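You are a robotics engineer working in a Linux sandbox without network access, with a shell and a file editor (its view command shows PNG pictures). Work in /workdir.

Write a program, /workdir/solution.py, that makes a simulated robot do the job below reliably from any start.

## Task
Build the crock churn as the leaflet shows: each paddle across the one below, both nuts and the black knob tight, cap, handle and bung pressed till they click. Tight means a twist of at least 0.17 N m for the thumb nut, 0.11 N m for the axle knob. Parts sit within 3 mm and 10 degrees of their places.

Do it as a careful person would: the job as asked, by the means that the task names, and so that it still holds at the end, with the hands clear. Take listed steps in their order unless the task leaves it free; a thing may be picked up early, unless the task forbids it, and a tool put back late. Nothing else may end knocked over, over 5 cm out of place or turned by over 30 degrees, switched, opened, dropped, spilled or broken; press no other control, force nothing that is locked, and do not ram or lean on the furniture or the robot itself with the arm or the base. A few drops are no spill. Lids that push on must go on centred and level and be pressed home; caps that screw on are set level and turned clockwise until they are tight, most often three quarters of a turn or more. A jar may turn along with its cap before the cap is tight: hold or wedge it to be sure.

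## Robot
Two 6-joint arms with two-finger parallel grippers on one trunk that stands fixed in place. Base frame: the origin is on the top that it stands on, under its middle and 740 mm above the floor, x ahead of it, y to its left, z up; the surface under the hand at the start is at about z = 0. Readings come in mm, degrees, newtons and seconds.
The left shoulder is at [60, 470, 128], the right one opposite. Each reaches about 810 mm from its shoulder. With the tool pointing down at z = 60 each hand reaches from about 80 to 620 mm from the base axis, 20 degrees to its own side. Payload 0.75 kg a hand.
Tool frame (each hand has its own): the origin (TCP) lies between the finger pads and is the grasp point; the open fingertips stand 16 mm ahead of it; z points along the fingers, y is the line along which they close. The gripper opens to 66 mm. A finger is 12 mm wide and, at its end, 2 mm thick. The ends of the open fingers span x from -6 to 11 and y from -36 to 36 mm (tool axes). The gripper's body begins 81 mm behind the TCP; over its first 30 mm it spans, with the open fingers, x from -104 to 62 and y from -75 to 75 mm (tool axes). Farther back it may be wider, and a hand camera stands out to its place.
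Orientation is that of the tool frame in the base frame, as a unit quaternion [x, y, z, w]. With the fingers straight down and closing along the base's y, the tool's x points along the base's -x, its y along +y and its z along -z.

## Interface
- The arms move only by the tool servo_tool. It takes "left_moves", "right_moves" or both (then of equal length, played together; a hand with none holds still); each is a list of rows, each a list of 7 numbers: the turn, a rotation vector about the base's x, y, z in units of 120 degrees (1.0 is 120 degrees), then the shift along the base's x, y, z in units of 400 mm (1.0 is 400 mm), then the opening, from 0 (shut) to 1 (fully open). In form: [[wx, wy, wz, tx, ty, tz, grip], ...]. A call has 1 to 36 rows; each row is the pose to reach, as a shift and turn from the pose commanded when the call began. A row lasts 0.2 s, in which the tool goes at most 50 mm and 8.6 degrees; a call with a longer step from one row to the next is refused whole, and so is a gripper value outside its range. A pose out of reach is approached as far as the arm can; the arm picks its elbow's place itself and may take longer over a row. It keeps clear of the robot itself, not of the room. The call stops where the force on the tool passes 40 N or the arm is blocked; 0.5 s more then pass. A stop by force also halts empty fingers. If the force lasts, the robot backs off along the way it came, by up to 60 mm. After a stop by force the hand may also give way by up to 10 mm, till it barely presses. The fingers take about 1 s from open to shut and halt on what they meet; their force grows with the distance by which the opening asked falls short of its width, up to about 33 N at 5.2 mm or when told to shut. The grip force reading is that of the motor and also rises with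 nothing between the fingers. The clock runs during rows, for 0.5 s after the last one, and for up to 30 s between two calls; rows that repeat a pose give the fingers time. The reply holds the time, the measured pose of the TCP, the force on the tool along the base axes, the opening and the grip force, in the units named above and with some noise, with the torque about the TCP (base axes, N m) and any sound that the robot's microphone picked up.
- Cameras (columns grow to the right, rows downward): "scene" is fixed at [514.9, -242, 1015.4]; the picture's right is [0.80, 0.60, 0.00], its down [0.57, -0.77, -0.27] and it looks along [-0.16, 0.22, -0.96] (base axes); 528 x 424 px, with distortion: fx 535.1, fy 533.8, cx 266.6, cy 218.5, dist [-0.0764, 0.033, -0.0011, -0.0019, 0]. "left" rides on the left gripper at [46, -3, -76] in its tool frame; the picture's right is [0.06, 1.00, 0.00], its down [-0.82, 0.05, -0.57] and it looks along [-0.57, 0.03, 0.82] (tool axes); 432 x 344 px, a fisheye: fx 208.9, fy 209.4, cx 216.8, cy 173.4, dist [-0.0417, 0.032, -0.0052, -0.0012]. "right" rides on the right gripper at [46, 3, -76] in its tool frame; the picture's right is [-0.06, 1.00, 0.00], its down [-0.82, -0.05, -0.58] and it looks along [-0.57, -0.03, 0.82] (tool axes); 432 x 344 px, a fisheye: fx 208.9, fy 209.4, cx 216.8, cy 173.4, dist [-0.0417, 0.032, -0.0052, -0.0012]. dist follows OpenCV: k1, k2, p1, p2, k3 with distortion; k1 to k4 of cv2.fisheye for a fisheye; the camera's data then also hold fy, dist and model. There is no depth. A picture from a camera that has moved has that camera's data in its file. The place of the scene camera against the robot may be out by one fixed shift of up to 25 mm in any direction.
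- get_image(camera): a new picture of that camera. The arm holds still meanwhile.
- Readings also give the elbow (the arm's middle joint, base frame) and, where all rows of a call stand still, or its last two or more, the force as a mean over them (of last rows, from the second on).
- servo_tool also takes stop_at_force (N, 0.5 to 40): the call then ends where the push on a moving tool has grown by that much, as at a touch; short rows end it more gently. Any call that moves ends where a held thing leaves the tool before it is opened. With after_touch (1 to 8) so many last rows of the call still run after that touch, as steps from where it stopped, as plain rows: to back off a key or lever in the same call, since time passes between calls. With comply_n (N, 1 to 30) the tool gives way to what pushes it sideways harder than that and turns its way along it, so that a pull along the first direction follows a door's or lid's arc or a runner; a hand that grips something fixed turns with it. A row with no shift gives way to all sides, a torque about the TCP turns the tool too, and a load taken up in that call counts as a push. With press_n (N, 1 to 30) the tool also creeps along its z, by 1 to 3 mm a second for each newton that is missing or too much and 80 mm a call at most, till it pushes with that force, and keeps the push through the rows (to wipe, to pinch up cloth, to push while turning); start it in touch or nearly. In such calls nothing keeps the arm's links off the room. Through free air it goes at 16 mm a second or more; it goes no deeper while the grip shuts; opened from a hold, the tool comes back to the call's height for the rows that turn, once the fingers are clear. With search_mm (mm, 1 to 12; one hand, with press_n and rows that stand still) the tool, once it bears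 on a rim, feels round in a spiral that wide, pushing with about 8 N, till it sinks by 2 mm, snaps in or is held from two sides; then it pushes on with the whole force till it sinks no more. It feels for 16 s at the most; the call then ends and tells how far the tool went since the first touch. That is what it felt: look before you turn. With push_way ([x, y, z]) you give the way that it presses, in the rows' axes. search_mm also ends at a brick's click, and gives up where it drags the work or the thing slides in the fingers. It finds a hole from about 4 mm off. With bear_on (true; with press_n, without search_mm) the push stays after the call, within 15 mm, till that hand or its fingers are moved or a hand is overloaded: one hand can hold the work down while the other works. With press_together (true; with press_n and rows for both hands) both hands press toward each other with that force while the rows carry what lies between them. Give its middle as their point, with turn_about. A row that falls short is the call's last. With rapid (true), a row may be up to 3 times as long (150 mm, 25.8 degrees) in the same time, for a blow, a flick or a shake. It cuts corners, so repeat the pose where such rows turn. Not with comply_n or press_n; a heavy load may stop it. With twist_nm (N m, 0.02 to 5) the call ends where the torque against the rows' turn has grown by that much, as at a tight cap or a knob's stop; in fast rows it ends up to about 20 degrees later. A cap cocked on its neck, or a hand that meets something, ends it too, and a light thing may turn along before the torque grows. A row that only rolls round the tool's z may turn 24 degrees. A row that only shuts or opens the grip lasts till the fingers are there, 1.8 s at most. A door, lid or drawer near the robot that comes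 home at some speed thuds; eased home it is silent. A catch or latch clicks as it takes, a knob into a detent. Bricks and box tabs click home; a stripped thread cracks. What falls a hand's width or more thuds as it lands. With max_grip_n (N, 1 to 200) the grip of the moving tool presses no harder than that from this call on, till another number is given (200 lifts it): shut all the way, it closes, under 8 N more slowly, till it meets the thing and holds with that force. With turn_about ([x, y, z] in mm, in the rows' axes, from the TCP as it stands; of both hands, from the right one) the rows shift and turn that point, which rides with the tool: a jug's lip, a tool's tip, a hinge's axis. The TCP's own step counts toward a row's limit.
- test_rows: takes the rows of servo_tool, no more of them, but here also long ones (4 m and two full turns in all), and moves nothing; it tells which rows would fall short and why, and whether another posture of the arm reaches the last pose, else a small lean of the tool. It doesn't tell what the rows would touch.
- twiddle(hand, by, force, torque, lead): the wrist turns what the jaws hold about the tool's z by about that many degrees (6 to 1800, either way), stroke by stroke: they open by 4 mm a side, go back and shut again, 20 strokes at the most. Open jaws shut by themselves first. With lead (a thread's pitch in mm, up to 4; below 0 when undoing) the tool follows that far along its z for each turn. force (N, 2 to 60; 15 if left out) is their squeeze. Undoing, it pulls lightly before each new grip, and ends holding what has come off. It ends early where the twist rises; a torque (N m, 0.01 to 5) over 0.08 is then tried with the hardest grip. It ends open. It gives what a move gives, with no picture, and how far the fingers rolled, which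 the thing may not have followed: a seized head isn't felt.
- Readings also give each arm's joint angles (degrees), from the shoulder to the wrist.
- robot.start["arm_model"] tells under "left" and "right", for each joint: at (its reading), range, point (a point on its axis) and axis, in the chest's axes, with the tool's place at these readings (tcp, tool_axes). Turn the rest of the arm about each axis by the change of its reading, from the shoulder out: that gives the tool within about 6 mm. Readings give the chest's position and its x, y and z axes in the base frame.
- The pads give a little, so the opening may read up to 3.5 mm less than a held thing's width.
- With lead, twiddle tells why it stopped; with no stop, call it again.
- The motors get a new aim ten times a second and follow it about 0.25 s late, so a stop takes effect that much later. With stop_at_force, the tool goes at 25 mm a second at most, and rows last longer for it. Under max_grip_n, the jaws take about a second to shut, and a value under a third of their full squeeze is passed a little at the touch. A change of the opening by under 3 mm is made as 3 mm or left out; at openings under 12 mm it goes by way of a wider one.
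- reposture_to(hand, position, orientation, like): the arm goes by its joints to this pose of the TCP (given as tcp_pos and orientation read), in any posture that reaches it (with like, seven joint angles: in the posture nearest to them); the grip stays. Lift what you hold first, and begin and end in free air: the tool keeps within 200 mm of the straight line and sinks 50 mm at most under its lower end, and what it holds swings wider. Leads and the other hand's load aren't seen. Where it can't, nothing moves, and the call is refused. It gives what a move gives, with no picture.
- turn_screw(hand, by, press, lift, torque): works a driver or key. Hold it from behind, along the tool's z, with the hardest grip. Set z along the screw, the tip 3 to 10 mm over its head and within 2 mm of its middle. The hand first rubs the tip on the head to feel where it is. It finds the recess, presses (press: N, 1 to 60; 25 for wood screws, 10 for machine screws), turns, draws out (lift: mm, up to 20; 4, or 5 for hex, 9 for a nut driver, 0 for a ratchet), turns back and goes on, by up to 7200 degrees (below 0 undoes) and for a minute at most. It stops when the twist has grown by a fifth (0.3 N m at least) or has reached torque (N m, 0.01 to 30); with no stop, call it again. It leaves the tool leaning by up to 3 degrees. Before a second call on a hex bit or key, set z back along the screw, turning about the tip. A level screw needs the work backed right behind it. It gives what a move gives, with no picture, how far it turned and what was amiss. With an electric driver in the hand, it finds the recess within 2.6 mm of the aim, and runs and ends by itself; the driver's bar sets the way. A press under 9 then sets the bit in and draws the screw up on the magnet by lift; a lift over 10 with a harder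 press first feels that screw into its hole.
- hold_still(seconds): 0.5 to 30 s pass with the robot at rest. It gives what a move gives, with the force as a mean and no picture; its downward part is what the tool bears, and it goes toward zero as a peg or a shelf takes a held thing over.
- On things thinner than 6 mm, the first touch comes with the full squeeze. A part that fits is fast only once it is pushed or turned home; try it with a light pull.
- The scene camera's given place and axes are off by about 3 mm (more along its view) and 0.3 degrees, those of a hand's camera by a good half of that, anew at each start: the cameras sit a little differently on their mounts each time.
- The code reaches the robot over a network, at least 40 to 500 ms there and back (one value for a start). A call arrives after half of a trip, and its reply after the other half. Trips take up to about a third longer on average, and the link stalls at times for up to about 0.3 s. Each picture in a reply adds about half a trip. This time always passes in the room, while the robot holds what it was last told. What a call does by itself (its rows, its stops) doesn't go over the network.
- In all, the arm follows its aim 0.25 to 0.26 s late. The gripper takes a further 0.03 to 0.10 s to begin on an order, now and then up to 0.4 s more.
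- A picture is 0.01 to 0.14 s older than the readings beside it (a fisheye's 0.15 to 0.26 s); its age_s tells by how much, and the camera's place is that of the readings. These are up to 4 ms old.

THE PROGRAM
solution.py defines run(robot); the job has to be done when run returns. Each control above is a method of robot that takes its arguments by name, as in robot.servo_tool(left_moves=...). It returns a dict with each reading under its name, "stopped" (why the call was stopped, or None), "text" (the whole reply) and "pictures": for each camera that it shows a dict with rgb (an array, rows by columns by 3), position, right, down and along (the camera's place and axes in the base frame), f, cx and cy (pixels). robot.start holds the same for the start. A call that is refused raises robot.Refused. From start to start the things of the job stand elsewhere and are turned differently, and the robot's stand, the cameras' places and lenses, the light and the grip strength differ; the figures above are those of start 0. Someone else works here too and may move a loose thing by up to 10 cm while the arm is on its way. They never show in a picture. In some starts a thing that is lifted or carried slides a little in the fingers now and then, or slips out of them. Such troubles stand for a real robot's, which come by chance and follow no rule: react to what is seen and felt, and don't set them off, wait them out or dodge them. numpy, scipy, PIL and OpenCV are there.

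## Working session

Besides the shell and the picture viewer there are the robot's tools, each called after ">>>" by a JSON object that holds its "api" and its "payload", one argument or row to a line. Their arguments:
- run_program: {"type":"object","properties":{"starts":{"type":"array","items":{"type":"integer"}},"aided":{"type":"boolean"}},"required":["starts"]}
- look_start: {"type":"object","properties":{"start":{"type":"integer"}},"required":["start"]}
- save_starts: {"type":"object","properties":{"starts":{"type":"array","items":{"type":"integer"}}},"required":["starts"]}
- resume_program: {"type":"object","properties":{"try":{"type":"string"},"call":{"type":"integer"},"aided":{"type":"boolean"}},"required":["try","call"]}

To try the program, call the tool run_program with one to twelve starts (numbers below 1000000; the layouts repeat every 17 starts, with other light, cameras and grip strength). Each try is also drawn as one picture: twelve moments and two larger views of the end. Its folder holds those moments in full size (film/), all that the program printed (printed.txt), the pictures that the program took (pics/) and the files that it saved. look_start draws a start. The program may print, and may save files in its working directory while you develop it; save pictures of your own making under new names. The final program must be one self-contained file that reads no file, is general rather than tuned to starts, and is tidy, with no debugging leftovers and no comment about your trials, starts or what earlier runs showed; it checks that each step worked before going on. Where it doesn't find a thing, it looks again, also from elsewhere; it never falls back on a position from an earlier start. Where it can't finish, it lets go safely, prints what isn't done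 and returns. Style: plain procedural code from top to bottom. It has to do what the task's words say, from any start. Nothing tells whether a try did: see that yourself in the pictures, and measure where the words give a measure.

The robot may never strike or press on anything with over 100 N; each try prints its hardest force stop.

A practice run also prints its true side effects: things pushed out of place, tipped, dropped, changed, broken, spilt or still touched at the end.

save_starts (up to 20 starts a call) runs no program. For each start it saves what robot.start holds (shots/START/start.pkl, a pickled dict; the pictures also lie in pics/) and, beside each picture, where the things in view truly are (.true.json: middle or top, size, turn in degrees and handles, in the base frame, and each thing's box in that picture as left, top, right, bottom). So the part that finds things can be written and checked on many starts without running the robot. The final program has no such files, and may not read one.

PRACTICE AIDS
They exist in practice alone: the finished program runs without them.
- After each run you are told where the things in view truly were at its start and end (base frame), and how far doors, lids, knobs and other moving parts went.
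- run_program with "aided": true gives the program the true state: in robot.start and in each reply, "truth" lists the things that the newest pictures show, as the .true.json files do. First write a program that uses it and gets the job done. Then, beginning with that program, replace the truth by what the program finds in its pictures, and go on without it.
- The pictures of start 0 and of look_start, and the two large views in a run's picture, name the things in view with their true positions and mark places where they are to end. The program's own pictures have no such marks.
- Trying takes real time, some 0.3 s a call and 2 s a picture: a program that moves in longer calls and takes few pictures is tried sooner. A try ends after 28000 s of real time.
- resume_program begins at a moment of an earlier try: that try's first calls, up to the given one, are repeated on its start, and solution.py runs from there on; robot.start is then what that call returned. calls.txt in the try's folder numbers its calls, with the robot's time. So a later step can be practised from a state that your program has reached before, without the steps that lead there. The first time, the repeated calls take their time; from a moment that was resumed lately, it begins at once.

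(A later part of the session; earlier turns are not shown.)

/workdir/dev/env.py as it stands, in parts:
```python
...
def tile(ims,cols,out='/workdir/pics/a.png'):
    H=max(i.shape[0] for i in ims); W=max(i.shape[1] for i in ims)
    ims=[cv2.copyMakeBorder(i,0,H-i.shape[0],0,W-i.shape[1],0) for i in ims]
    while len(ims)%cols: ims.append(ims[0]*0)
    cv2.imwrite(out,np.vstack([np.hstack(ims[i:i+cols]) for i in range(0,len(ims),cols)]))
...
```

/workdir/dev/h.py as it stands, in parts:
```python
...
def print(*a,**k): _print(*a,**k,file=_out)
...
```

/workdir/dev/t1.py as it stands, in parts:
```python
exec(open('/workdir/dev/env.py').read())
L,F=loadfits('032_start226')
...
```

>>> {"api": "run_program", "payload": {
  "starts": [247,249,250,251,252,253,254,255,256,257,258,259]
}}

```text
start 247: the program ran to its end; ended at 1750 s after 1088 calls; force stops 0; side effects: none; picture: runs/036_start247/film.png
truly, at the start (base frame, mm): churn crock middle [315.0, -64.0, 62.0], turned 135.0 degrees; dasher shaft middle [177.0, 4.0, 64.0], turned 135.0 degrees; churn paddle middle [590.0, -219.0, 17.0], turned 135.0 degrees; churn paddle middle [502.0, -131.0, 17.0], turned 135.0 degrees; churn paddle middle [634.0, -176.0, 17.0], turned 135.0 degrees; churn paddle middle [546.0, -87.0, 17.0], turned 135.0 degrees; gear plate middle [463.0, -255.0, 42.0], turned 135.0 degrees; brass pinion middle [262.0, 88.0, 16.0], turned 135.0 degrees; crank wheel middle [103.0, 106.0, 21.0], turned 135.0 degrees; thumb nut middle [311.0, 138.0, 16.0], turned 135.0 degrees; thumb nut middle [268.0, 182.0, 16.0], turned 135.0 degrees; shaft cap middle [218.0, 132.0, 17.0], turned 135.0 degrees; axle knob middle [223.0, 226.0, 16.0], turned 135.0 degrees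; crank handle middle [181.0, 269.0, 35.0], turned 135.0 degrees; cork bung middle [152.0, 198.0, 21.0], turned 135.0 degrees; crock churn leaflet middle [163.0, -219.0, 133.0], turned 135.0 degrees
truly, at the end (base frame, mm): churn crock middle [310.0, -67.0, 62.0], turned 124.0 degrees; gear plate middle [309.0, -69.0, 115.0], turned 124.0 degrees; brass pinion middle [310.0, -67.0, 111.0], turned 126.0 degrees; crank wheel middle [272.0, -94.0, 116.0], turned 125.0 degrees; thumb nut middle [349.0, -126.0, 111.0], turned 49.0 degrees; thumb nut middle [271.0, -9.0, 111.0], turned 100.0 degrees; shaft cap middle [310.0, -67.0, 125.0], turned 96.0 degrees; axle knob middle [272.0, -94.0, 134.0], turned 80.0 degrees; crank handle middle [252.0, -107.0, 138.0], turned 44.0 degrees; cork bung middle [340.0, -48.0, 119.0], turned 80.0 degrees; crock churn leaflet middle [163.0, -219.0, 133.0], turned 135.0 degrees
Trouble with the paddle: the paddle is not where it was.
The churn is built.

start 249: the program ran to its end; ended at 2109 s after 1086 calls; force stops 0; side effects: none; picture: runs/036_start249/film.png
truly, at the start (base frame, mm): churn crock middle [324.0, -59.0, 62.0], turned 134.0 degrees; dasher shaft middle [187.0, 10.0, 64.0], turned 134.0 degrees; churn paddle middle [597.0, -219.0, 17.0], turned 134.0 degrees; churn paddle middle [510.0, -130.0, 17.0], turned 134.0 degrees; churn paddle middle [642.0, -176.0, 17.0], turned 134.0 degrees; churn paddle middle [555.0, -86.0, 17.0], turned 134.0 degrees; gear plate middle [470.0, -253.0, 42.0], turned 134.0 degrees; brass pinion middle [273.0, 93.0, 16.0], turned 134.0 degrees; crank wheel middle [115.0, 113.0, 21.0], turned 134.0 degrees; thumb nut middle [324.0, 142.0, 16.0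], turned 134.0 degrees; thumb nut middle [280.0, 187.0, 16.0], turned 134.0 degrees; shaft cap middle [230.0, 138.0, 17.0], turned 134.0 degrees; axle knob middle [237.0, 232.0, 16.0], turned 134.0 degrees; crank handle middle [195.0, 275.0, 35.0], turned 134.0 degrees; cork bung middle [165.0, 205.0, 21.0], turned 134.0 degrees; crock churn leaflet middle [169.0, -236.0, 133.0], turned 138.0 degrees
truly, at the end (base frame, mm): churn crock middle [324.0, -65.0, 62.0], turned 130.0 degrees; gear plate middle [325.0, -64.0, 115.0], turned 130.0 degrees; brass pinion middle [325.0, -65.0, 111.0], turned 129.0 degrees; crank wheel middle [290.0, -93.0, 116.0], turned 129.0 degrees; thumb nut middle [369.0, -119.0, 111.0], turned 62.0 degrees; thumb nut middle [280.0, -11.0, 111.0], turned 90.0 degrees; shaft cap middle [324.0, -65.0, 125.0], turned 101.0 degrees; axle knob middle [290.0, -93.0, 134.0], turned 66.0 degrees; crank handle middle [272.0, -108.0, 138.0], turned 85.0 degrees; cork bung middle [354.0, -41.0, 118.0], turned 99.0 degrees; crock churn leaflet middle [169.0, -236.0, 133.0], turned 138.0 degrees
Trouble with the paddle: the paddle is not where it was.
Trouble with the knob: the knob does not go on.
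The churn is built.

start 250: the program ran to its end; ended at 1649 s after 1052 calls; force stops 0; side effects: none; picture: runs/036_start250/film.png
truly, at the start (base frame, mm): churn crock middle [322.0, -60.0, 62.0], turned 135.0 degrees; dasher shaft middle [184.0, 7.0, 64.0], turned 135.0 degrees; churn paddle middle [598.0, -216.0, 17.0], turned 135.0 degrees; churn paddle middle [509.0, -127.0, 17.0], turned 135.0 degrees; churn paddle middle [641.0, -172.0, 17.0], turned 135.0 degrees; churn paddle middle [553.0, -83.0, 17.0], turned 135.0 degrees; gear plate middle [470.0, -251.0, 42.0], turned 135.0 degrees; brass pinion middle [269.0, 92.0, 16.0], turned 135.0 degrees; crank wheel middle [110.0, 110.0, 21.0], turned 135.0 degrees; thumb nut middle [318.0, 141.0, 16.0], turned 135.0 degrees; thumb nut middle [274.0, 185.0, 16.0], turned 135.0 degrees; shaft cap middle [225.0, 136.0, 17.0], turned 135.0 degrees; axle knob middle [230.0, 230.0, 16.0], turned 135.0 degrees; crank handle middle [187.0, 272.0, 35.0], turned 135.0 degrees; cork bung middle [159.0, 202.0, 21.0], turned 135.0 degrees; crock churn leaflet middle [163.0, -219.0, 133.0], turned 135.0 degrees
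truly, at the end (base frame, mm): churn crock middle [321.0, -62.0, 62.0], turned 130.0 degrees; gear plate middle [321.0, -63.0, 115.0], turned 130.0 degrees; brass pinion middle [320.0, -62.0, 111.0], turned -48.0 degrees; crank wheel middle [286.0, -92.0, 116.0], turned 129.0 degrees; thumb nut middle [365.0, -116.0, 111.0], turned 54.0 degrees; thumb nut middle [276.0, -8.0, 111.0], turned 134.0 degrees; shaft cap middle [320.0, -62.0, 125.0], turned 104.0 degrees; axle knob middle [286.0, -92.0, 134.0], turned 135.0 degrees; crank handle middle [267.0, -106.0, 138.0], turned 86.0 degrees; cork bung middle [349.0, -39.0, 119.0], turned 145.0 degrees; crock churn leaflet middle [163.0, -219.0, 133.0], turned 135.0 degrees
Trouble with the paddle: the paddle is not where it was.
The churn is built.

start 251: the program ran to its end; ended at 1833 s after 1030 calls; force stops 0; side effects: none; picture: runs/036_start251/film.png
truly, at the start (base frame, mm): churn crock middle [323.0, -58.0, 62.0], turned 136.0 degrees; dasher shaft middle [184.0, 7.0, 64.0], turned 136.0 degrees; churn paddle middle [602.0, -208.0, 17.0], turned 136.0 degrees; churn paddle middle [512.0, -122.0, 17.0], turned 136.0 degrees; churn paddle middle [645.0, -164.0, 17.0], turned 136.0 degrees; churn paddle middle [555.0, -77.0, 17.0], turned 136.0 degrees; gear plate middle [475.0, -246.0, 42.0], turned 136.0 degrees; brass pinion middle [268.0, 93.0, 16.0], turned 136.0 degrees; crank wheel middle [108.0, 108.0, 21.0], turned 136.0 degrees; thumb nut middle [316.0, 144.0, 16.0], turned 136.0 degrees; thumb nut middle [272.0, 187.0, 16.0], turned 136.0 degrees; shaft cap middle [223.0, 136.0, 17.0], turned 136.0 degrees; axle knob middle [226.0, 230.0, 16.0], turned 136.0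 degrees; crank handle middle [183.0, 272.0, 35.0], turned 136.0 degrees; cork bung middle [156.0, 201.0, 21.0], turned 136.0 degrees; crock churn leaflet middle [170.0, -230.0, 133.0], turned 133.0 degrees
truly, at the end (base frame, mm): churn crock middle [325.0, -62.0, 62.0], turned 134.0 degrees; gear plate middle [325.0, -61.0, 115.0], turned 135.0 degrees; brass pinion middle [325.0, -61.0, 111.0], turned -42.0 degrees; crank wheel middle [293.0, -93.0, 116.0], turned 133.0 degrees; thumb nut middle [373.0, -112.0, 111.0], turned 61.0 degrees; thumb nut middle [276.0, -12.0, 111.0], turned 133.0 degrees; shaft cap middle [325.0, -62.0, 125.0], turned 110.0 degrees; axle knob middle [292.0, -93.0, 134.0], turned 141.0 degrees; crank handle middle [275.0, -109.0, 138.0], turned 87.0 degrees; cork bung middle [351.0, -36.0, 119.0], turned -44.0 degrees; crock churn leaflet middle [170.0, -230.0, 133.0], turned 133.0 degrees
Trouble with the paddle: the paddle is not where it was.
The churn is built.

start 252: the program ran to its end; ended at 1594 s after 1031 calls; force stops 0; side effects: none; picture: runs/036_start252/film.png
truly, at the start (base frame, mm): churn crock middle [322.0, -60.0, 62.0], turned 135.0 degrees; dasher shaft middle [184.0, 7.0, 64.0], turned 135.0 degrees; churn paddle middle [598.0, -216.0, 17.0], turned 135.0 degrees; churn paddle middle [509.0, -127.0, 17.0], turned 135.0 degrees; churn paddle middle [641.0, -172.0, 17.0], turned 135.0 degrees; churn paddle middle [553.0, -83.0, 17.0], turned 135.0 degrees; gear plate middle [470.0, -251.0, 42.0], turned 135.0 degrees; brass pinion middle [269.0, 92.0, 16.0], turned 135.0 degrees; crank wheel middle [110.0, 110.0, 21.0], turned 135.0 degrees; thumb nut middle [318.0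, 141.0, 16.0], turned 135.0 degrees; thumb nut middle [274.0, 185.0, 16.0], turned 135.0 degrees; shaft cap middle [225.0, 136.0, 17.0], turned 135.0 degrees; axle knob middle [230.0, 230.0, 16.0], turned 135.0 degrees; crank handle middle [187.0, 272.0, 35.0], turned 135.0 degrees; cork bung middle [159.0, 202.0, 21.0], turned 135.0 degrees; crock churn leaflet middle [163.0, -219.0, 133.0], turned 135.0 degrees
truly, at the end (base frame, mm): churn crock middle [324.0, -66.0, 62.0], turned 130.0 degrees; gear plate middle [324.0, -68.0, 115.0], turned 130.0 degrees; brass pinion middle [324.0, -67.0, 111.0], turned 132.0 degrees; crank wheel middle [289.0, -97.0, 116.0], turned 129.0 degrees; thumb nut middle [369.0, -120.0, 111.0], turned 33.0 degrees; thumb nut middle [278.0, -13.0, 111.0], turned 135.0 degrees; shaft cap middle [324.0, -67.0, 125.0], turned 103.0 degrees; axle knob middle [289.0, -97.0, 134.0], turned 180.0 degrees; crank handle middle [271.0, -112.0, 138.0], turned 85.0 degrees; cork bung middle [351.0, -44.0, 119.0], turned 116.0 degrees; crock churn leaflet middle [163.0, -219.0, 133.0], turned 135.0 degrees
The churn is built.

start 253: the program ran to its end; ended at 1796 s after 1064 calls; force stops 0; side effects: none; picture: runs/036_start253/film.png
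truly, at the start (base frame, mm): churn crock middle [322.0, -60.0, 62.0], turned 135.0 degrees; dasher shaft middle [184.0, 7.0, 64.0], turned 135.0 degrees; churn paddle middle [598.0, -216.0, 17.0], turned 135.0 degrees; churn paddle middle [509.0, -127.0, 17.0], turned 135.0 degrees; churn paddle middle [641.0, -172.0, 17.0], turned 135.0 degrees; churn paddle middle [553.0, -83.0, 17.0], turned 135.0 degrees; gear plate middle [470.0, -251.0, 42.0], turned 135.0 degrees; brass pinion middle [269.0, 92.0, 16.0], turned 135.0 degrees; crank wheel middle [110.0, 110.0, 21.0], turned 135.0 degrees; thumb nut middle [318.0, 141.0, 16.0], turned 135.0 degrees; thumb nut middle [274.0, 185.0, 16.0], turned 135.0 degrees; shaft cap middle [225.0, 136.0, 17.0], turned 135.0 degrees; axle knob middle [230.0, 230.0, 16.0], turned 135.0 degrees; crank handle middle [187.0, 272.0, 35.0], turned 135.0 degrees; cork bung middle [159.0, 202.0, 21.0], turned 135.0 degrees; crock churn leaflet middle [163.0, -219.0, 133.0], turned 135.0 degrees
truly, at the end (base frame, mm): churn crock middle [322.0, -64.0, 62.0], turned 131.0 degrees; gear plate middle [322.0, -64.0, 115.0], turned 131.0 degrees; brass pinion middle [322.0, -64.0, 111.0], turned 130.0 degrees; crank wheel middle [288.0, -94.0, 116.0], turned 129.0 degrees; thumb nut middle [368.0, -116.0, 111.0], turned 31.0 degrees; thumb nut middle [276.0, -11.0, 111.0], turned 124.0 degrees; shaft cap middle [322.0, -64.0, 125.0], turned 96.0 degrees; axle knob middle [288.0, -94.0, 134.0], turned 104.0 degrees; crank handle middle [270.0, -109.0, 138.0], turned 80.0 degrees; cork bung middle [350.0, -40.0, 119.0], turned 115.0 degrees; crock churn leaflet middle [163.0, -219.0, 133.0], turned 135.0 degrees
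Trouble with the cap: the cap does not go on.
The churn is built.

start 254: the program ran to its end; ended at 427 s after 209 calls; force stops 1, the hardest at 40 N; side effects: none; picture: runs/036_start254/film.png
truly, at the start (base frame, mm): churn crock middle [322.0, -60.0, 62.0], turned 135.0 degrees; dasher shaft middle [184.0, 7.0, 64.0], turned 135.0 degrees; churn paddle middle [598.0, -216.0, 17.0], turned 135.0 degrees; churn paddle middle [509.0, -127.0, 17.0], turned 135.0 degrees; churn paddle middle [641.0, -172.0, 17.0], turned 135.0 degrees; churn paddle middle [553.0, -83.0, 17.0], turned 135.0 degrees; gear plate middle [470.0, -251.0, 42.0], turned 135.0 degrees; brass pinion middle [269.0, 92.0, 16.0], turned 135.0 degrees; crank wheel middle [110.0, 110.0, 21.0], turned 135.0 degrees; thumb nut middle [318.0, 141.0, 16.0], turned 135.0 degrees; thumb nut middle [274.0, 185.0, 16.0], turned 135.0 degrees; shaft cap middle [225.0, 136.0, 17.0], turned 135.0 degrees; axle knob middle [230.0, 230.0, 16.0], turned 135.0 degrees; crank handle middle [187.0, 272.0, 35.0], turned 135.0 degrees; cork bung middle [159.0, 202.0, 21.0], turned 135.0 degrees; crock churn leaflet middle [169.0, -236.0, 133.0], turned 135.0 degrees
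truly, at the end (base frame, mm): churn crock middle [324.0, -59.0, 62.0], turned 135.0 degrees; dasher shaft middle [201.0, 15.0, 29.0], turned 115.0 degrees; churn paddle middle [598.0, -215.0, 17.0], turned 135.0 degrees; churn paddle middle [510.0, -127.0, 17.0], turned 135.0 degrees; churn paddle middle [642.0, -171.0, 17.0], turned 135.0 degrees; churn paddle middle [554.0, -83.0, 17.0], turned 135.0 degrees; gear plate middle [471.0, -251.0, 42.0], turned 135.0 degrees; brass pinion middle [269.0, 92.0, 16.0], turned 135.0 degrees; crank wheel middle [110.0, 110.0, 21.0], turned 135.0 degrees; thumb nut middle [319.0, 142.0, 16.0], turned 135.0 degrees; thumb nut middle [275.0, 186.0, 16.0], turned 135.0 degrees; shaft cap middle [225.0, 136.0, 17.0], turned 135.0 degrees; axle knob middle [230.0, 230.0, 16.0], turned 135.0 degrees; crank handle middle [188.0, 273.0, 35.0], turned 135.0 degrees; cork bung middle [160.0, 202.0, 21.0], turned 135.0 degrees; crock churn leaflet middle [169.0, -236.0, 133.0], turned 135.0 degrees
Trouble with the shaft: the shaft does not go on.
Trouble with the shaft: the shaft does not go on.
Trouble with the shaft: the shaft sits askew in the fingers.
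Trouble with the shaft: the shaft sits askew in the fingers.
Trouble with the shaft: the shaft sits askew in the fingers.
Trouble with the shaft: the shaft sits askew in the fingers.
Trouble with the shaft: the shaft sits askew in the fingers.
Trouble with the shaft: the shaft sits askew in the fingers.
Not done: shaft, paddle, paddle, paddle, paddle, plate, nut, nut, pinion, cap, wheel, knob, handle, bung.

start 255: the program ran to its end; ended at 1675 s after 962 calls; force stops 0; side effects: none; picture: runs/036_start255/film.png
truly, at the start (base frame, mm): churn crock middle [290.0, 31.0, 62.0], turned 46.0 degrees; dasher shaft middle [355.0, 170.0, 64.0], turned 46.0 degrees; churn paddle middle [139.0, -247.0, 17.0], turned 46.0 degrees; churn paddle middle [226.0, -158.0, 17.0], turned 46.0 degrees; churn paddle middle [183.0, -290.0, 17.0], turned 46.0 degrees; churn paddle middle [270.0, -201.0, 17.0], turned 46.0 degrees; gear plate middle [101.0, -121.0, 42.0], turned 46.0 degrees; brass pinion middle [441.0, 86.0, 16.0], turned 46.0 degrees; crank wheel middle [456.0, 246.0, 21.0], turned 46.0 degrees; thumb nut middle [491.0, 38.0, 16.0], turned 46.0 degrees; thumb nut middle [535.0, 82.0, 16.0], turned 46.0 degrees; shaft cap middle [484.0, 131.0, 17.0], turned 46.0 degrees; axle knob middle [578.0, 127.0, 16.0], turned 46.0 degrees; crank handle middle [620.0, 171.0, 35.0], turned 46.0 degrees; cork bung middle [549.0, 198.0, 21.0], turned 46.0 degrees; crock churn leaflet middle [169.0, 226.0, 133.0], turned 45.0 degrees
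truly, at the end (base frame, mm): churn crock middle [289.0, 31.0, 62.0], turned 40.0 degrees; gear plate middle [289.0, 31.0, 115.0], turned 40.0 degrees; brass pinion middle [289.0, 32.0, 111.0], turned 44.0 degrees; crank wheel middle [260.0, 66.0, 116.0], turned 39.0 degrees; thumb nut middle [235.0, -13.0, 111.0], turned 0.0 degrees; thumb nut middle [343.0, 76.0, 111.0], turned 18.0 degrees; shaft cap middle [289.0, 32.0, 125.0], turned 30.0 degrees; axle knob middle [260.0, 66.0, 134.0], turned 14.0 degrees; crank handle middle [245.0, 84.0, 138.0], turned 29.0 degrees; cork bung middle [312.0, 3.0, 118.0], turned 10.0 degrees; crock churn leaflet middle [169.0, 226.0, 133.0], turned 45.0 degrees
The churn is built.

start 256: the program ran to its end; ended at 2051 s after 1204 calls; force stops 0; side effects: none; picture: runs/036_start256/film.png
truly, at the start (base frame, mm): churn crock middle [322.0, -60.0, 62.0], turned 135.0 degrees; dasher shaft middle [184.0, 7.0, 64.0], turned 135.0 degrees; churn paddle middle [598.0, -216.0, 17.0], turned 135.0 degrees; churn paddle middle [509.0, -127.0, 17.0], turned 135.0 degrees; churn paddle middle [641.0, -172.0, 17.0], turned 135.0 degrees; churn paddle middle [553.0, -83.0, 17.0], turned 135.0 degrees; gear plate middle [470.0, -251.0, 42.0], turned 135.0 degrees; brass pinion middle [269.0, 92.0, 16.0], turned 135.0 degrees; crank wheel middle [110.0, 110.0, 21.0], turned 135.0 degrees; thumb nut middle [318.0, 141.0, 16.0], turned 135.0 degrees; thumb nut middle [274.0, 185.0, 16.0], turned 135.0 degrees; shaft cap middle [225.0, 136.0, 17.0], turned 135.0 degrees; axle knob middle [230.0, 230.0, 16.0], turned 135.0 degrees; crank handle middle [187.0, 272.0, 35.0], turned 135.0 degrees; cork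 bung middle [159.0, 202.0, 21.0], turned 135.0 degrees; crock churn leaflet middle [162.0, -227.0, 133.0], turned 136.0 degrees
truly, at the end (base frame, mm): churn crock middle [322.0, -64.0, 62.0], turned 134.0 degrees; gear plate middle [323.0, -64.0, 115.0], turned 134.0 degrees; brass pinion middle [322.0, -63.0, 111.0], turned 139.0 degrees; crank wheel middle [291.0, -96.0, 116.0], turned 135.0 degrees; thumb nut middle [371.0, -114.0, 111.0], turned 61.0 degrees; thumb nut middle [274.0, -13.0, 111.0], turned 134.0 degrees; shaft cap middle [322.0, -64.0, 125.0], turned 110.0 degrees; axle knob middle [290.0, -96.0, 134.0], turned 114.0 degrees; crank handle middle [274.0, -112.0, 138.0], turned 91.0 degrees; cork bung middle [350.0, -38.0, 119.0], turned 119.0 degrees; crock churn leaflet middle [162.0, -227.0, 133.0], turned 136.0 degrees
Trouble with the shaft: the shaft slipped out of the fingers.
Trouble with the paddle: the paddle does not go on.
Trouble with the paddle: the paddle does not go on.
Trouble with the nut: the nut is not where it was.
The churn is built.

start 257: the program ran to its end; ended at 1661 s after 1035 calls; force stops 0; side effects: none; picture: runs/036_start257/film.png
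truly, at the start (base frame, mm): churn crock middle [319.0, -62.0, 62.0], turned 134.0 degrees; dasher shaft middle [182.0, 7.0, 64.0], turned 134.0 degrees; churn paddle middle [593.0, -221.0, 17.0], turned 134.0 degrees; churn paddle middle [506.0, -132.0, 17.0], turned 134.0 degrees; churn paddle middle [637.0, -178.0, 17.0], turned 134.0 degrees; churn paddle middle [550.0, -89.0, 17.0], turned 134.0 degrees; gear plate middle [465.0, -255.0, 42.0], turned 134.0 degrees; brass pinion middle [268.0, 91.0, 16.0], turned 134.0 degrees; crank wheel middle [110.0, 111.0, 21.0], turned 134.0 degrees; thumb nut middle [319.0, 140.0, 16.0], turned 134.0 degrees; thumb nut middle [275.0, 184.0, 16.0], turned 134.0 degrees; shaft cap middle [225.0, 135.0, 17.0], turned 134.0 degrees; axle knob middle [232.0, 229.0, 16.0], turned 134.0 degrees; crank handle middle [190.0, 272.0, 35.0], turned 134.0 degrees; cork bung middle [160.0, 202.0, 21.0], turned 134.0 degrees; crock churn leaflet middle [172.0, -234.0, 133.0], turned 135.0 degrees
truly, at the end (base frame, mm): churn crock middle [319.0, -65.0, 62.0], turned 129.0 degrees; gear plate middle [319.0, -65.0, 115.0], turned 130.0 degrees; brass pinion middle [320.0, -63.0, 111.0], turned 130.0 degrees; crank wheel middle [285.0, -94.0, 116.0], turned 130.0 degrees; thumb nut middle [363.0, -119.0, 111.0], turned 143.0 degrees; thumb nut middle [275.0, -10.0, 111.0], turned 111.0 degrees; shaft cap middle [320.0, -63.0, 125.0], turned 102.0 degrees; axle knob middle [284.0, -94.0, 134.0], turned 117.0 degrees; crank handle middle [267.0, -109.0, 138.0], turned 84.0 degrees; cork bung middle [347.0, -41.0, 119.0], turned 100.0 degrees; crock churn leaflet middle [172.0, -234.0, 133.0], turned 135.0 degrees
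Trouble with the nut: the nut is not where it was.
The churn is built.

start 258: the program ran to its end; ended at 1586 s after 995 calls; force stops 0; side effects: none; picture: runs/036_start258/film.png
truly, at the start (base frame, mm): churn crock middle [314.0, -57.0, 62.0], turned 134.0 degrees; dasher shaft middle [177.0, 12.0, 64.0], turned 134.0 degrees; churn paddle middle [589.0, -215.0, 17.0], turned 134.0 degrees; churn paddle middle [501.0, -126.0, 17.0], turned 134.0 degrees; churn paddle middle [633.0, -172.0, 17.0], turned 134.0 degrees; churn paddle middle [545.0, -82.0, 17.0], turned 134.0 degrees; gear plate middle [461.0, -249.0, 42.0], turned 134.0 degrees; brass pinion middle [263.0, 96.0, 16.0], turned 134.0 degrees; crank wheel middle [104.0, 115.0, 21.0], turned 134.0 degrees; thumb nut middle [313.0, 145.0, 16.0], turned 134.0 degrees; thumb nut middle [269.0, 189.0, 16.0], turned 134.0 degrees; shaft cap middle [219.0, 140.0, 17.0], turned 134.0 degrees; axle knob middle [225.0, 234.0, 16.0], turned 134.0 degrees; crank handle middle [183.0, 277.0, 35.0], turned 134.0 degrees; cork bung middle [154.0, 206.0, 21.0], turned 134.0 degrees; crock churn leaflet middle [163.0, -219.0, 133.0], turned 135.0 degrees
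truly, at the end (base frame, mm): churn crock middle [316.0, -62.0, 62.0], turned 127.0 degrees; gear plate middle [317.0, -61.0, 115.0], turned 127.0 degrees; brass pinion middle [316.0, -61.0, 111.0], turned 131.0 degrees; crank wheel middle [280.0, -89.0, 116.0], turned 128.0 degrees; thumb nut middle [359.0, -117.0, 111.0], turned 34.0 degrees; thumb nut middle [274.0, -6.0, 111.0], turned 125.0 degrees; shaft cap middle [316.0, -62.0, 125.0], turned 145.0 degrees; axle knob middle [280.0, -89.0, 134.0], turned 167.0 degrees; crank handle middle [262.0, -104.0, 138.0], turned 50.0 degrees; cork bung middle [346.0, -39.0, 118.0], turned 156.0 degrees; crock churn leaflet middle [163.0, -219.0, 133.0], turned 135.0 degrees
The churn is built.

start 259: the program ran to its end; ended at 483 s after 217 calls; force stops 0; side effects: none; picture: runs/036_start259/film.png
truly, at the start (base frame, mm): churn crock middle [322.0, -60.0, 62.0], turned 135.0 degrees; dasher shaft middle [184.0, 7.0, 64.0], turned 135.0 degrees; churn paddle middle [598.0, -216.0, 17.0], turned 135.0 degrees; churn paddle middle [509.0, -127.0, 17.0], turned 135.0 degrees; churn paddle middle [641.0, -172.0, 17.0], turned 135.0 degrees; churn paddle middle [553.0, -83.0, 17.0], turned 135.0 degrees; gear plate middle [470.0, -251.0, 42.0], turned 135.0 degrees; brass pinion middle [269.0, 92.0, 16.0], turned 135.0 degrees; crank wheel middle [110.0, 110.0, 21.0], turned 135.0 degrees; thumb nut middle [318.0, 141.0, 16.0], turned 135.0 degrees; thumb nut middle [274.0, 185.0, 16.0], turned 135.0 degrees; shaft cap middle [225.0, 136.0, 17.0], turned 135.0 degrees; axle knob middle [230.0, 230.0, 16.0], turned 135.0 degrees; crank handle middle [187.0, 272.0, 35.0], turned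 135.0 degrees; cork bung middle [159.0, 202.0, 21.0], turned 135.0 degrees; crock churn leaflet middle [169.0, -238.0, 133.0], turned 131.0 degrees
truly, at the end (base frame, mm): churn crock middle [322.0, -60.0, 62.0], turned 135.0 degrees; dasher shaft middle [321.0, -58.0, 72.0], turned 137.0 degrees; churn paddle middle [320.0, -58.0, 70.0], turned -44.0 degrees; churn paddle middle [321.0, -59.0, 44.0], turned 136.0 degrees; churn paddle middle [641.0, -172.0, 17.0], turned 135.0 degrees; churn paddle middle [321.0, -58.0, 57.0], turned -133.0 degrees; gear plate middle [470.0, -251.0, 42.0], turned 135.0 degrees; brass pinion middle [269.0, 92.0, 16.0], turned 135.0 degrees; crank wheel middle [110.0, 110.0, 21.0], turned 135.0 degrees; thumb nut middle [318.0, 141.0, 16.0], turned 135.0 degrees; thumb nut middle [274.0, 185.0, 16.0], turned 135.0 degrees; shaft cap middle [225.0, 136.0, 17.0], turned 135.0 degrees; axle knob middle [230.0, 230.0, 16.0], turned 135.0 degrees; crank handle middle [187.0, 272.0, 35.0], turned 135.0 degrees; cork bung middle [159.0, 202.0, 21.0], turned 135.0 degrees; crock churn leaflet middle [169.0, -238.0, 133.0], turned 131.0 degrees
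Trouble with the paddle: the paddle is not where it was.
Trouble with the paddle: no hand can get at the paddle.
Trouble with the paddle: no hand can get at the paddle.
Trouble with the paddle: no hand can get at the paddle.
Trouble with the paddle: no hand can get at the paddle.
Trouble with the paddle: no hand can get at the paddle.
Trouble with the paddle: no hand can get at the paddle.
Trouble with the paddle: no hand can get at the paddle.
Trouble with the paddle: no hand can get at the paddle.
Not done: paddle, plate, nut, nut, pinion, cap, wheel, knob, handle, bung.
```

```bash
cd /workdir; ls runs/036_start254 runs/036_start254/pics | head -60 | tr '\n' ' '; echo; ls runs/036_start254/pics | wc -l; grep -v servo_tool runs/036_start254/calls.txt | tr '\n' ';' | cut -c1-2500
```

```text
runs/036_start254: calls.txt film film.png pics printed.txt solution.py  runs/036_start254/pics: 000_left.json 000_left.png 000_right.json 000_right.png 000_scene.json 000_scene.png 009_scene.json 009_scene.png 013_left.json 013_left.png 020_right.json 020_right.png 024_scene.json 024_scene.png 026_right.json 026_right.png 029_right.json 029_right.png 031_right.json 031_right.png 034_right.json 034_right.png 036_right.json 036_right.png 043_left.json 043_left.png 046_left.json 046_left.png 048_left.json 048_left.png 054_right.json 054_right.png 057_right.json 057_right.png 063_right.json 063_right.png 066_right.json 066_right.png 069_right.json 069_right.png 076_right.json 076_right.png 087_right.json 087_right.png 097_right.json 097_right.png 108_right.json 108_right.png 119_right.json 119_right.png 129_right.json 
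94
1 0.9 s reposture_to;4 7.0 s reposture_to;7 12.1 s get_image;10 25.5 s get_image;15 37.5 s get_image;18 43.5 s get_image;20 47.0 s get_image;22 49.4 s get_image;24 52.4 s get_image;26 55.0 s get_image;28 58.1 s get_image;33 68.4 s get_image;35 71.8 s get_image;37 74.6 s get_image;41 114.4 s get_image;44 118.2 s get_image;49 126.6 s get_image;51 130.5 s get_image;54 136.9 s get_image;59 147.6 s get_image;68 165.3 s get_image;77 182.8 s get_image;86 199.6 s get_image;95 216.4 s get_image;104 233.4 s get_image;113 250.3 s get_image;122 267.4 s get_image;132 286.2 s reposture_to;134 288.2 s get_image;137 293.6 s get_image;140 298.5 s get_image;145 308.1 s get_image;148 313.4 s get_image;151 318.4 s get_image;154 323.7 s get_image;157 328.8 s get_image;160 334.0 s get_image;165 343.6 s get_image;172 357.5 s reposture_to;173 357.7 s get_image;176 363.5 s get_image;179 368.5 s get_image;182 373.2 s get_image;185 378.3 s get_image;190 387.9 s get_image;193 393.1 s get_image;196 398.3 s get_image;203 413.1 s get_image;207 421.4 s reposture_to;
```

View /workdir/runs/036_start254/film.png

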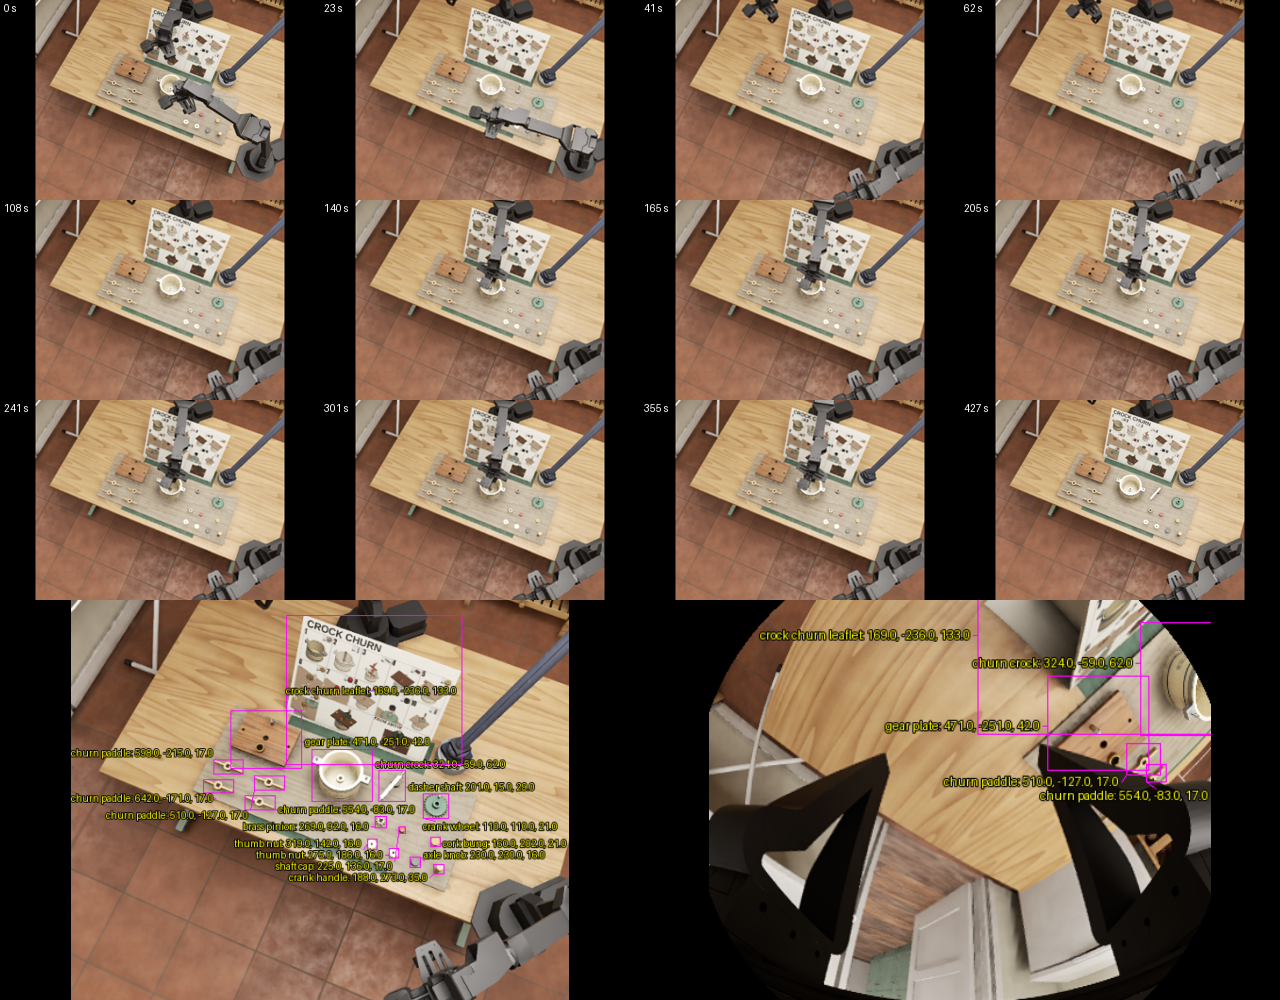

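```bash
cd /workdir; python - <<'E'
exec(open('/workdir/dev/env.py').read())
fs=sorted(glob.glob('runs/036_start254/pics/*_right.png'))
fs=[f for f in fs if int(f.split('/')[-1][:3])>=54]
print([f.split('/')[-1][:3] for f in fs])
ims=[]
for f in fs[:9]+fs[12:19]:
    im=cv2.imread(f)[40:344,60:380]; im=cv2.resize(im,None,fx=1.15,fy=1.15); cv2.putText(im,f.split('/')[-1][:3],(3,14),0,.5,(0,255,255),1); ims.append(im)
tile(ims,4)
E
./mk u
```

```text
['054', '057', '063', '066', '069', '076', '087', '097', '108', '119', '129', '139', '149', '163', '166', '169', '175', '178', '182', '185', '188', '191', '197', '206', '209', '212', '215', '219', '224', '227', '231', '238']
```

View /workdir/pics/a.png

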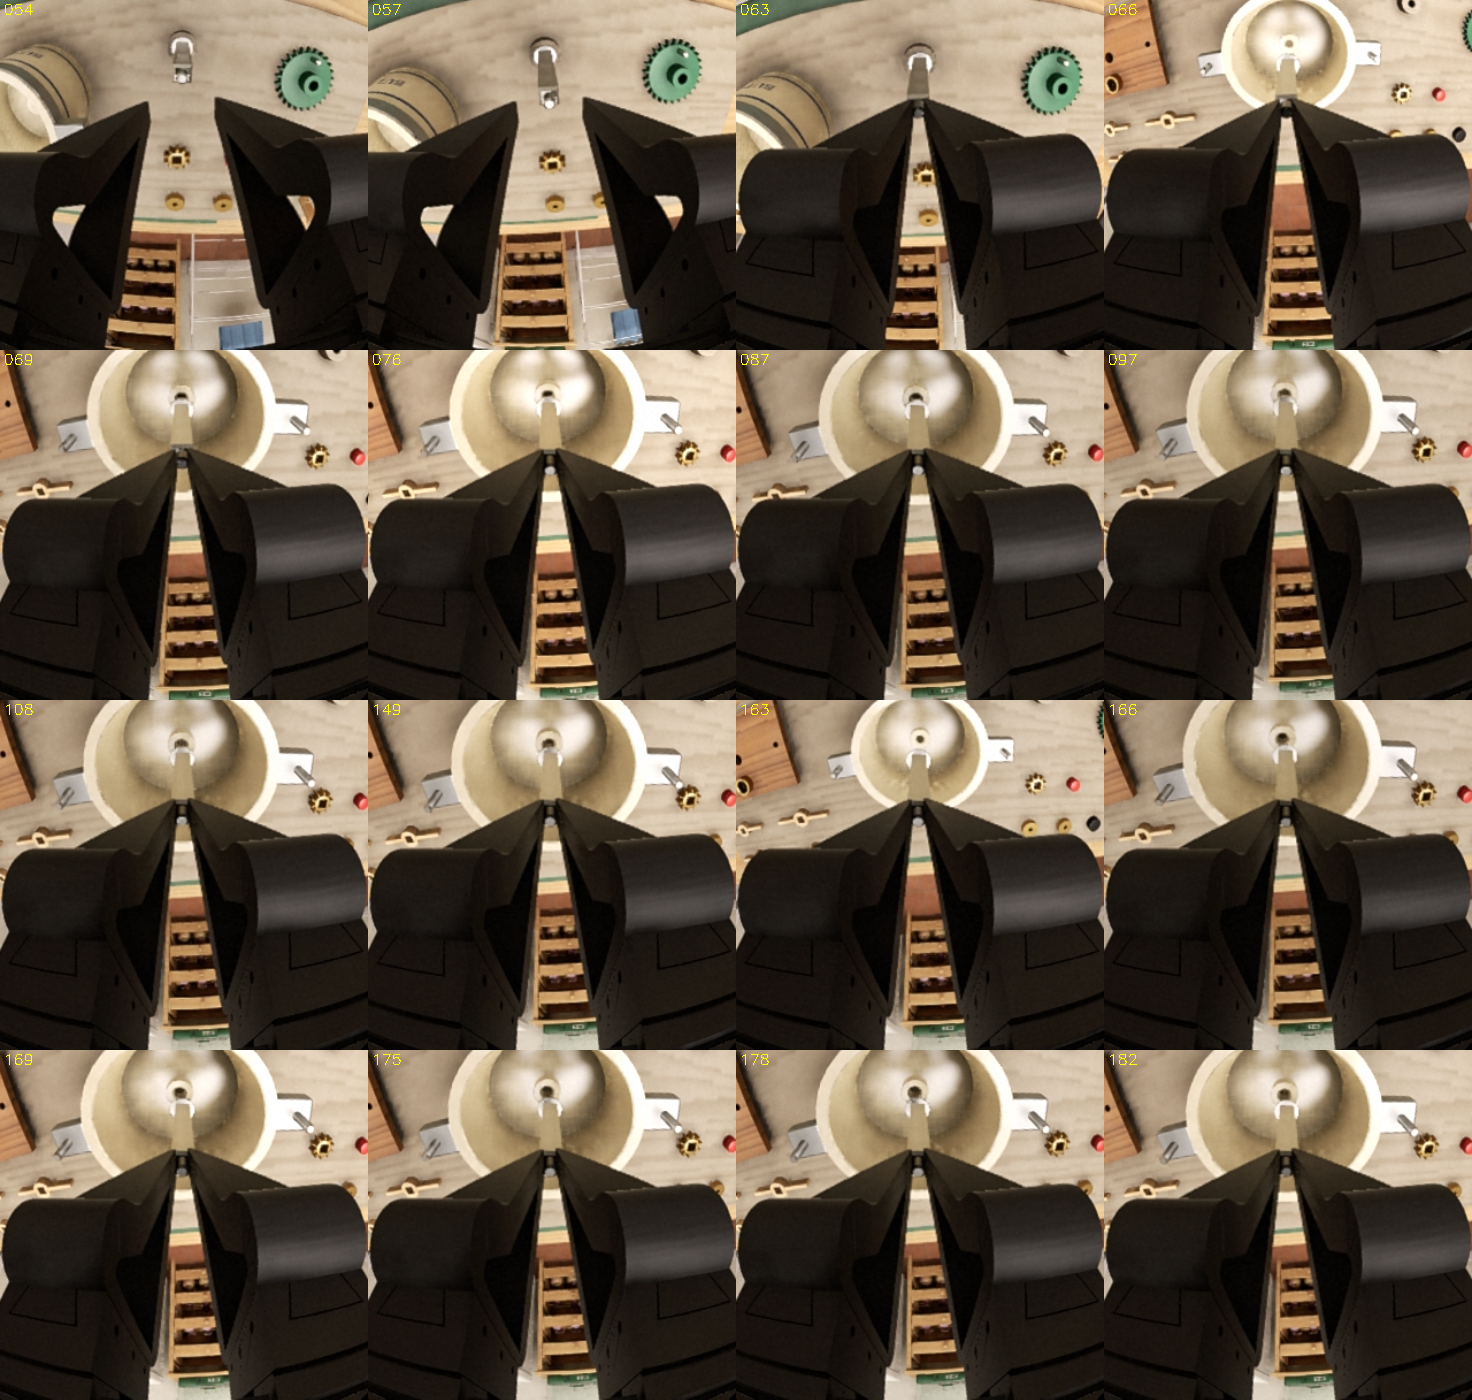

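```bash
cd /workdir; cat dev/u.py > dev/u2.py; cat >> dev/u2.py <<'E'
_insist2=insist
def insist(job,todo):
    if len(todo)<=9: return False
    return _insist2(job,todo)
E
./mk u2
```

```text
(no output)
```

>>> {"api": "run_program", "payload": {
  "starts": [254,259]
}}

```text
start 254: the program ran to its end; ended at 451 s after 213 calls; force stops 0; side effects: none; picture: runs/037_start254/film.png
truly, at the start (base frame, mm): churn crock middle [322.0, -60.0, 62.0], turned 135.0 degrees; dasher shaft middle [184.0, 7.0, 64.0], turned 135.0 degrees; churn paddle middle [598.0, -216.0, 17.0], turned 135.0 degrees; churn paddle middle [509.0, -127.0, 17.0], turned 135.0 degrees; churn paddle middle [641.0, -172.0, 17.0], turned 135.0 degrees; churn paddle middle [553.0, -83.0, 17.0], turned 135.0 degrees; gear plate middle [470.0, -251.0, 42.0], turned 135.0 degrees; brass pinion middle [269.0, 92.0, 16.0], turned 135.0 degrees; crank wheel middle [110.0, 110.0, 21.0], turned 135.0 degrees; thumb nut middle [318.0, 141.0, 16.0], turned 135.0 degrees; thumb nut middle [274.0, 185.0, 16.0], turned 135.0 degrees; shaft cap middle [225.0, 136.0, 17.0], turned 135.0 degrees; axle knob middle [230.0, 230.0, 16.0], turned 135.0 degrees; crank handle middle [187.0, 272.0, 35.0], turned 135.0 degrees; cork bung middle [159.0, 202.0, 21.0], turned 135.0 degrees; crock churn leaflet middle [169.0, -236.0, 133.0], turned 135.0 degrees
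truly, at the end (base frame, mm): churn crock middle [322.0, -60.0, 62.0], turned 135.0 degrees; dasher shaft middle [321.0, -60.0, 72.0], turned 138.0 degrees; churn paddle middle [322.0, -60.0, 70.0], turned -42.0 degrees; churn paddle middle [321.0, -60.0, 44.0], turned -41.0 degrees; churn paddle middle [322.0, -60.0, 83.0], turned -132.0 degrees; churn paddle middle [321.0, -60.0, 57.0], turned -132.0 degrees; gear plate middle [470.0, -251.0, 42.0], turned 135.0 degrees; brass pinion middle [269.0, 92.0, 16.0], turned 135.0 degrees; crank wheel middle [110.0, 110.0, 21.0], turned 135.0 degrees; thumb nut middle [318.0, 141.0, 16.0], turned 135.0 degrees; thumb nut middle [274.0, 185.0, 16.0], turned 135.0 degrees; shaft cap middle [225.0, 136.0, 17.0], turned 135.0 degrees; axle knob middle [230.0, 230.0, 16.0], turned 135.0 degrees; crank handle middle [187.0, 272.0, 35.0], turned 135.0 degrees; cork bung middle [159.0, 202.0, 21.0], turned 135.0 degrees; crock churn leaflet middle [169.0, -236.0, 133.0], turned 135.0 degrees

start 259: the program ran to its end; ended at 424 s after 208 calls; force stops 0; side effects: none; picture: runs/037_start259/film.png
truly, at the start (base frame, mm): churn crock middle [322.0, -60.0, 62.0], turned 135.0 degrees; dasher shaft middle [184.0, 7.0, 64.0], turned 135.0 degrees; churn paddle middle [598.0, -216.0, 17.0], turned 135.0 degrees; churn paddle middle [509.0, -127.0, 17.0], turned 135.0 degrees; churn paddle middle [641.0, -172.0, 17.0], turned 135.0 degrees; churn paddle middle [553.0, -83.0, 17.0], turned 135.0 degrees; gear plate middle [470.0, -251.0, 42.0], turned 135.0 degrees; brass pinion middle [269.0, 92.0, 16.0], turned 135.0 degrees; crank wheel middle [110.0, 110.0, 21.0], turned 135.0 degrees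; thumb nut middle [318.0, 141.0, 16.0], turned 135.0 degrees; thumb nut middle [274.0, 185.0, 16.0], turned 135.0 degrees; shaft cap middle [225.0, 136.0, 17.0], turned 135.0 degrees; axle knob middle [230.0, 230.0, 16.0], turned 135.0 degrees; crank handle middle [187.0, 272.0, 35.0], turned 135.0 degrees; cork bung middle [159.0, 202.0, 21.0], turned 135.0 degrees; crock churn leaflet middle [169.0, -238.0, 133.0], turned 131.0 degrees
truly, at the end (base frame, mm): churn crock middle [322.0, -60.0, 62.0], turned 135.0 degrees; dasher shaft middle [321.0, -60.0, 72.0], turned 136.0 degrees; churn paddle middle [321.0, -59.0, 70.0], turned -43.0 degrees; churn paddle middle [321.0, -60.0, 44.0], turned -43.0 degrees; churn paddle middle [321.0, -59.0, 83.0], turned -134.0 degrees; churn paddle middle [321.0, -60.0, 57.0], turned -134.0 degrees; gear plate middle [470.0, -251.0, 42.0], turned 135.0 degrees; brass pinion middle [269.0, 92.0, 16.0], turned 135.0 degrees; crank wheel middle [110.0, 110.0, 21.0], turned 135.0 degrees; thumb nut middle [318.0, 141.0, 16.0], turned 135.0 degrees; thumb nut middle [274.0, 185.0, 16.0], turned 135.0 degrees; shaft cap middle [225.0, 136.0, 17.0], turned 135.0 degrees; axle knob middle [230.0, 230.0, 16.0], turned 135.0 degrees; crank handle middle [187.0, 272.0, 35.0], turned 135.0 degrees; cork bung middle [159.0, 202.0, 21.0], turned 135.0 degrees; crock churn leaflet middle [169.0, -238.0, 133.0], turned 131.0 degrees
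```

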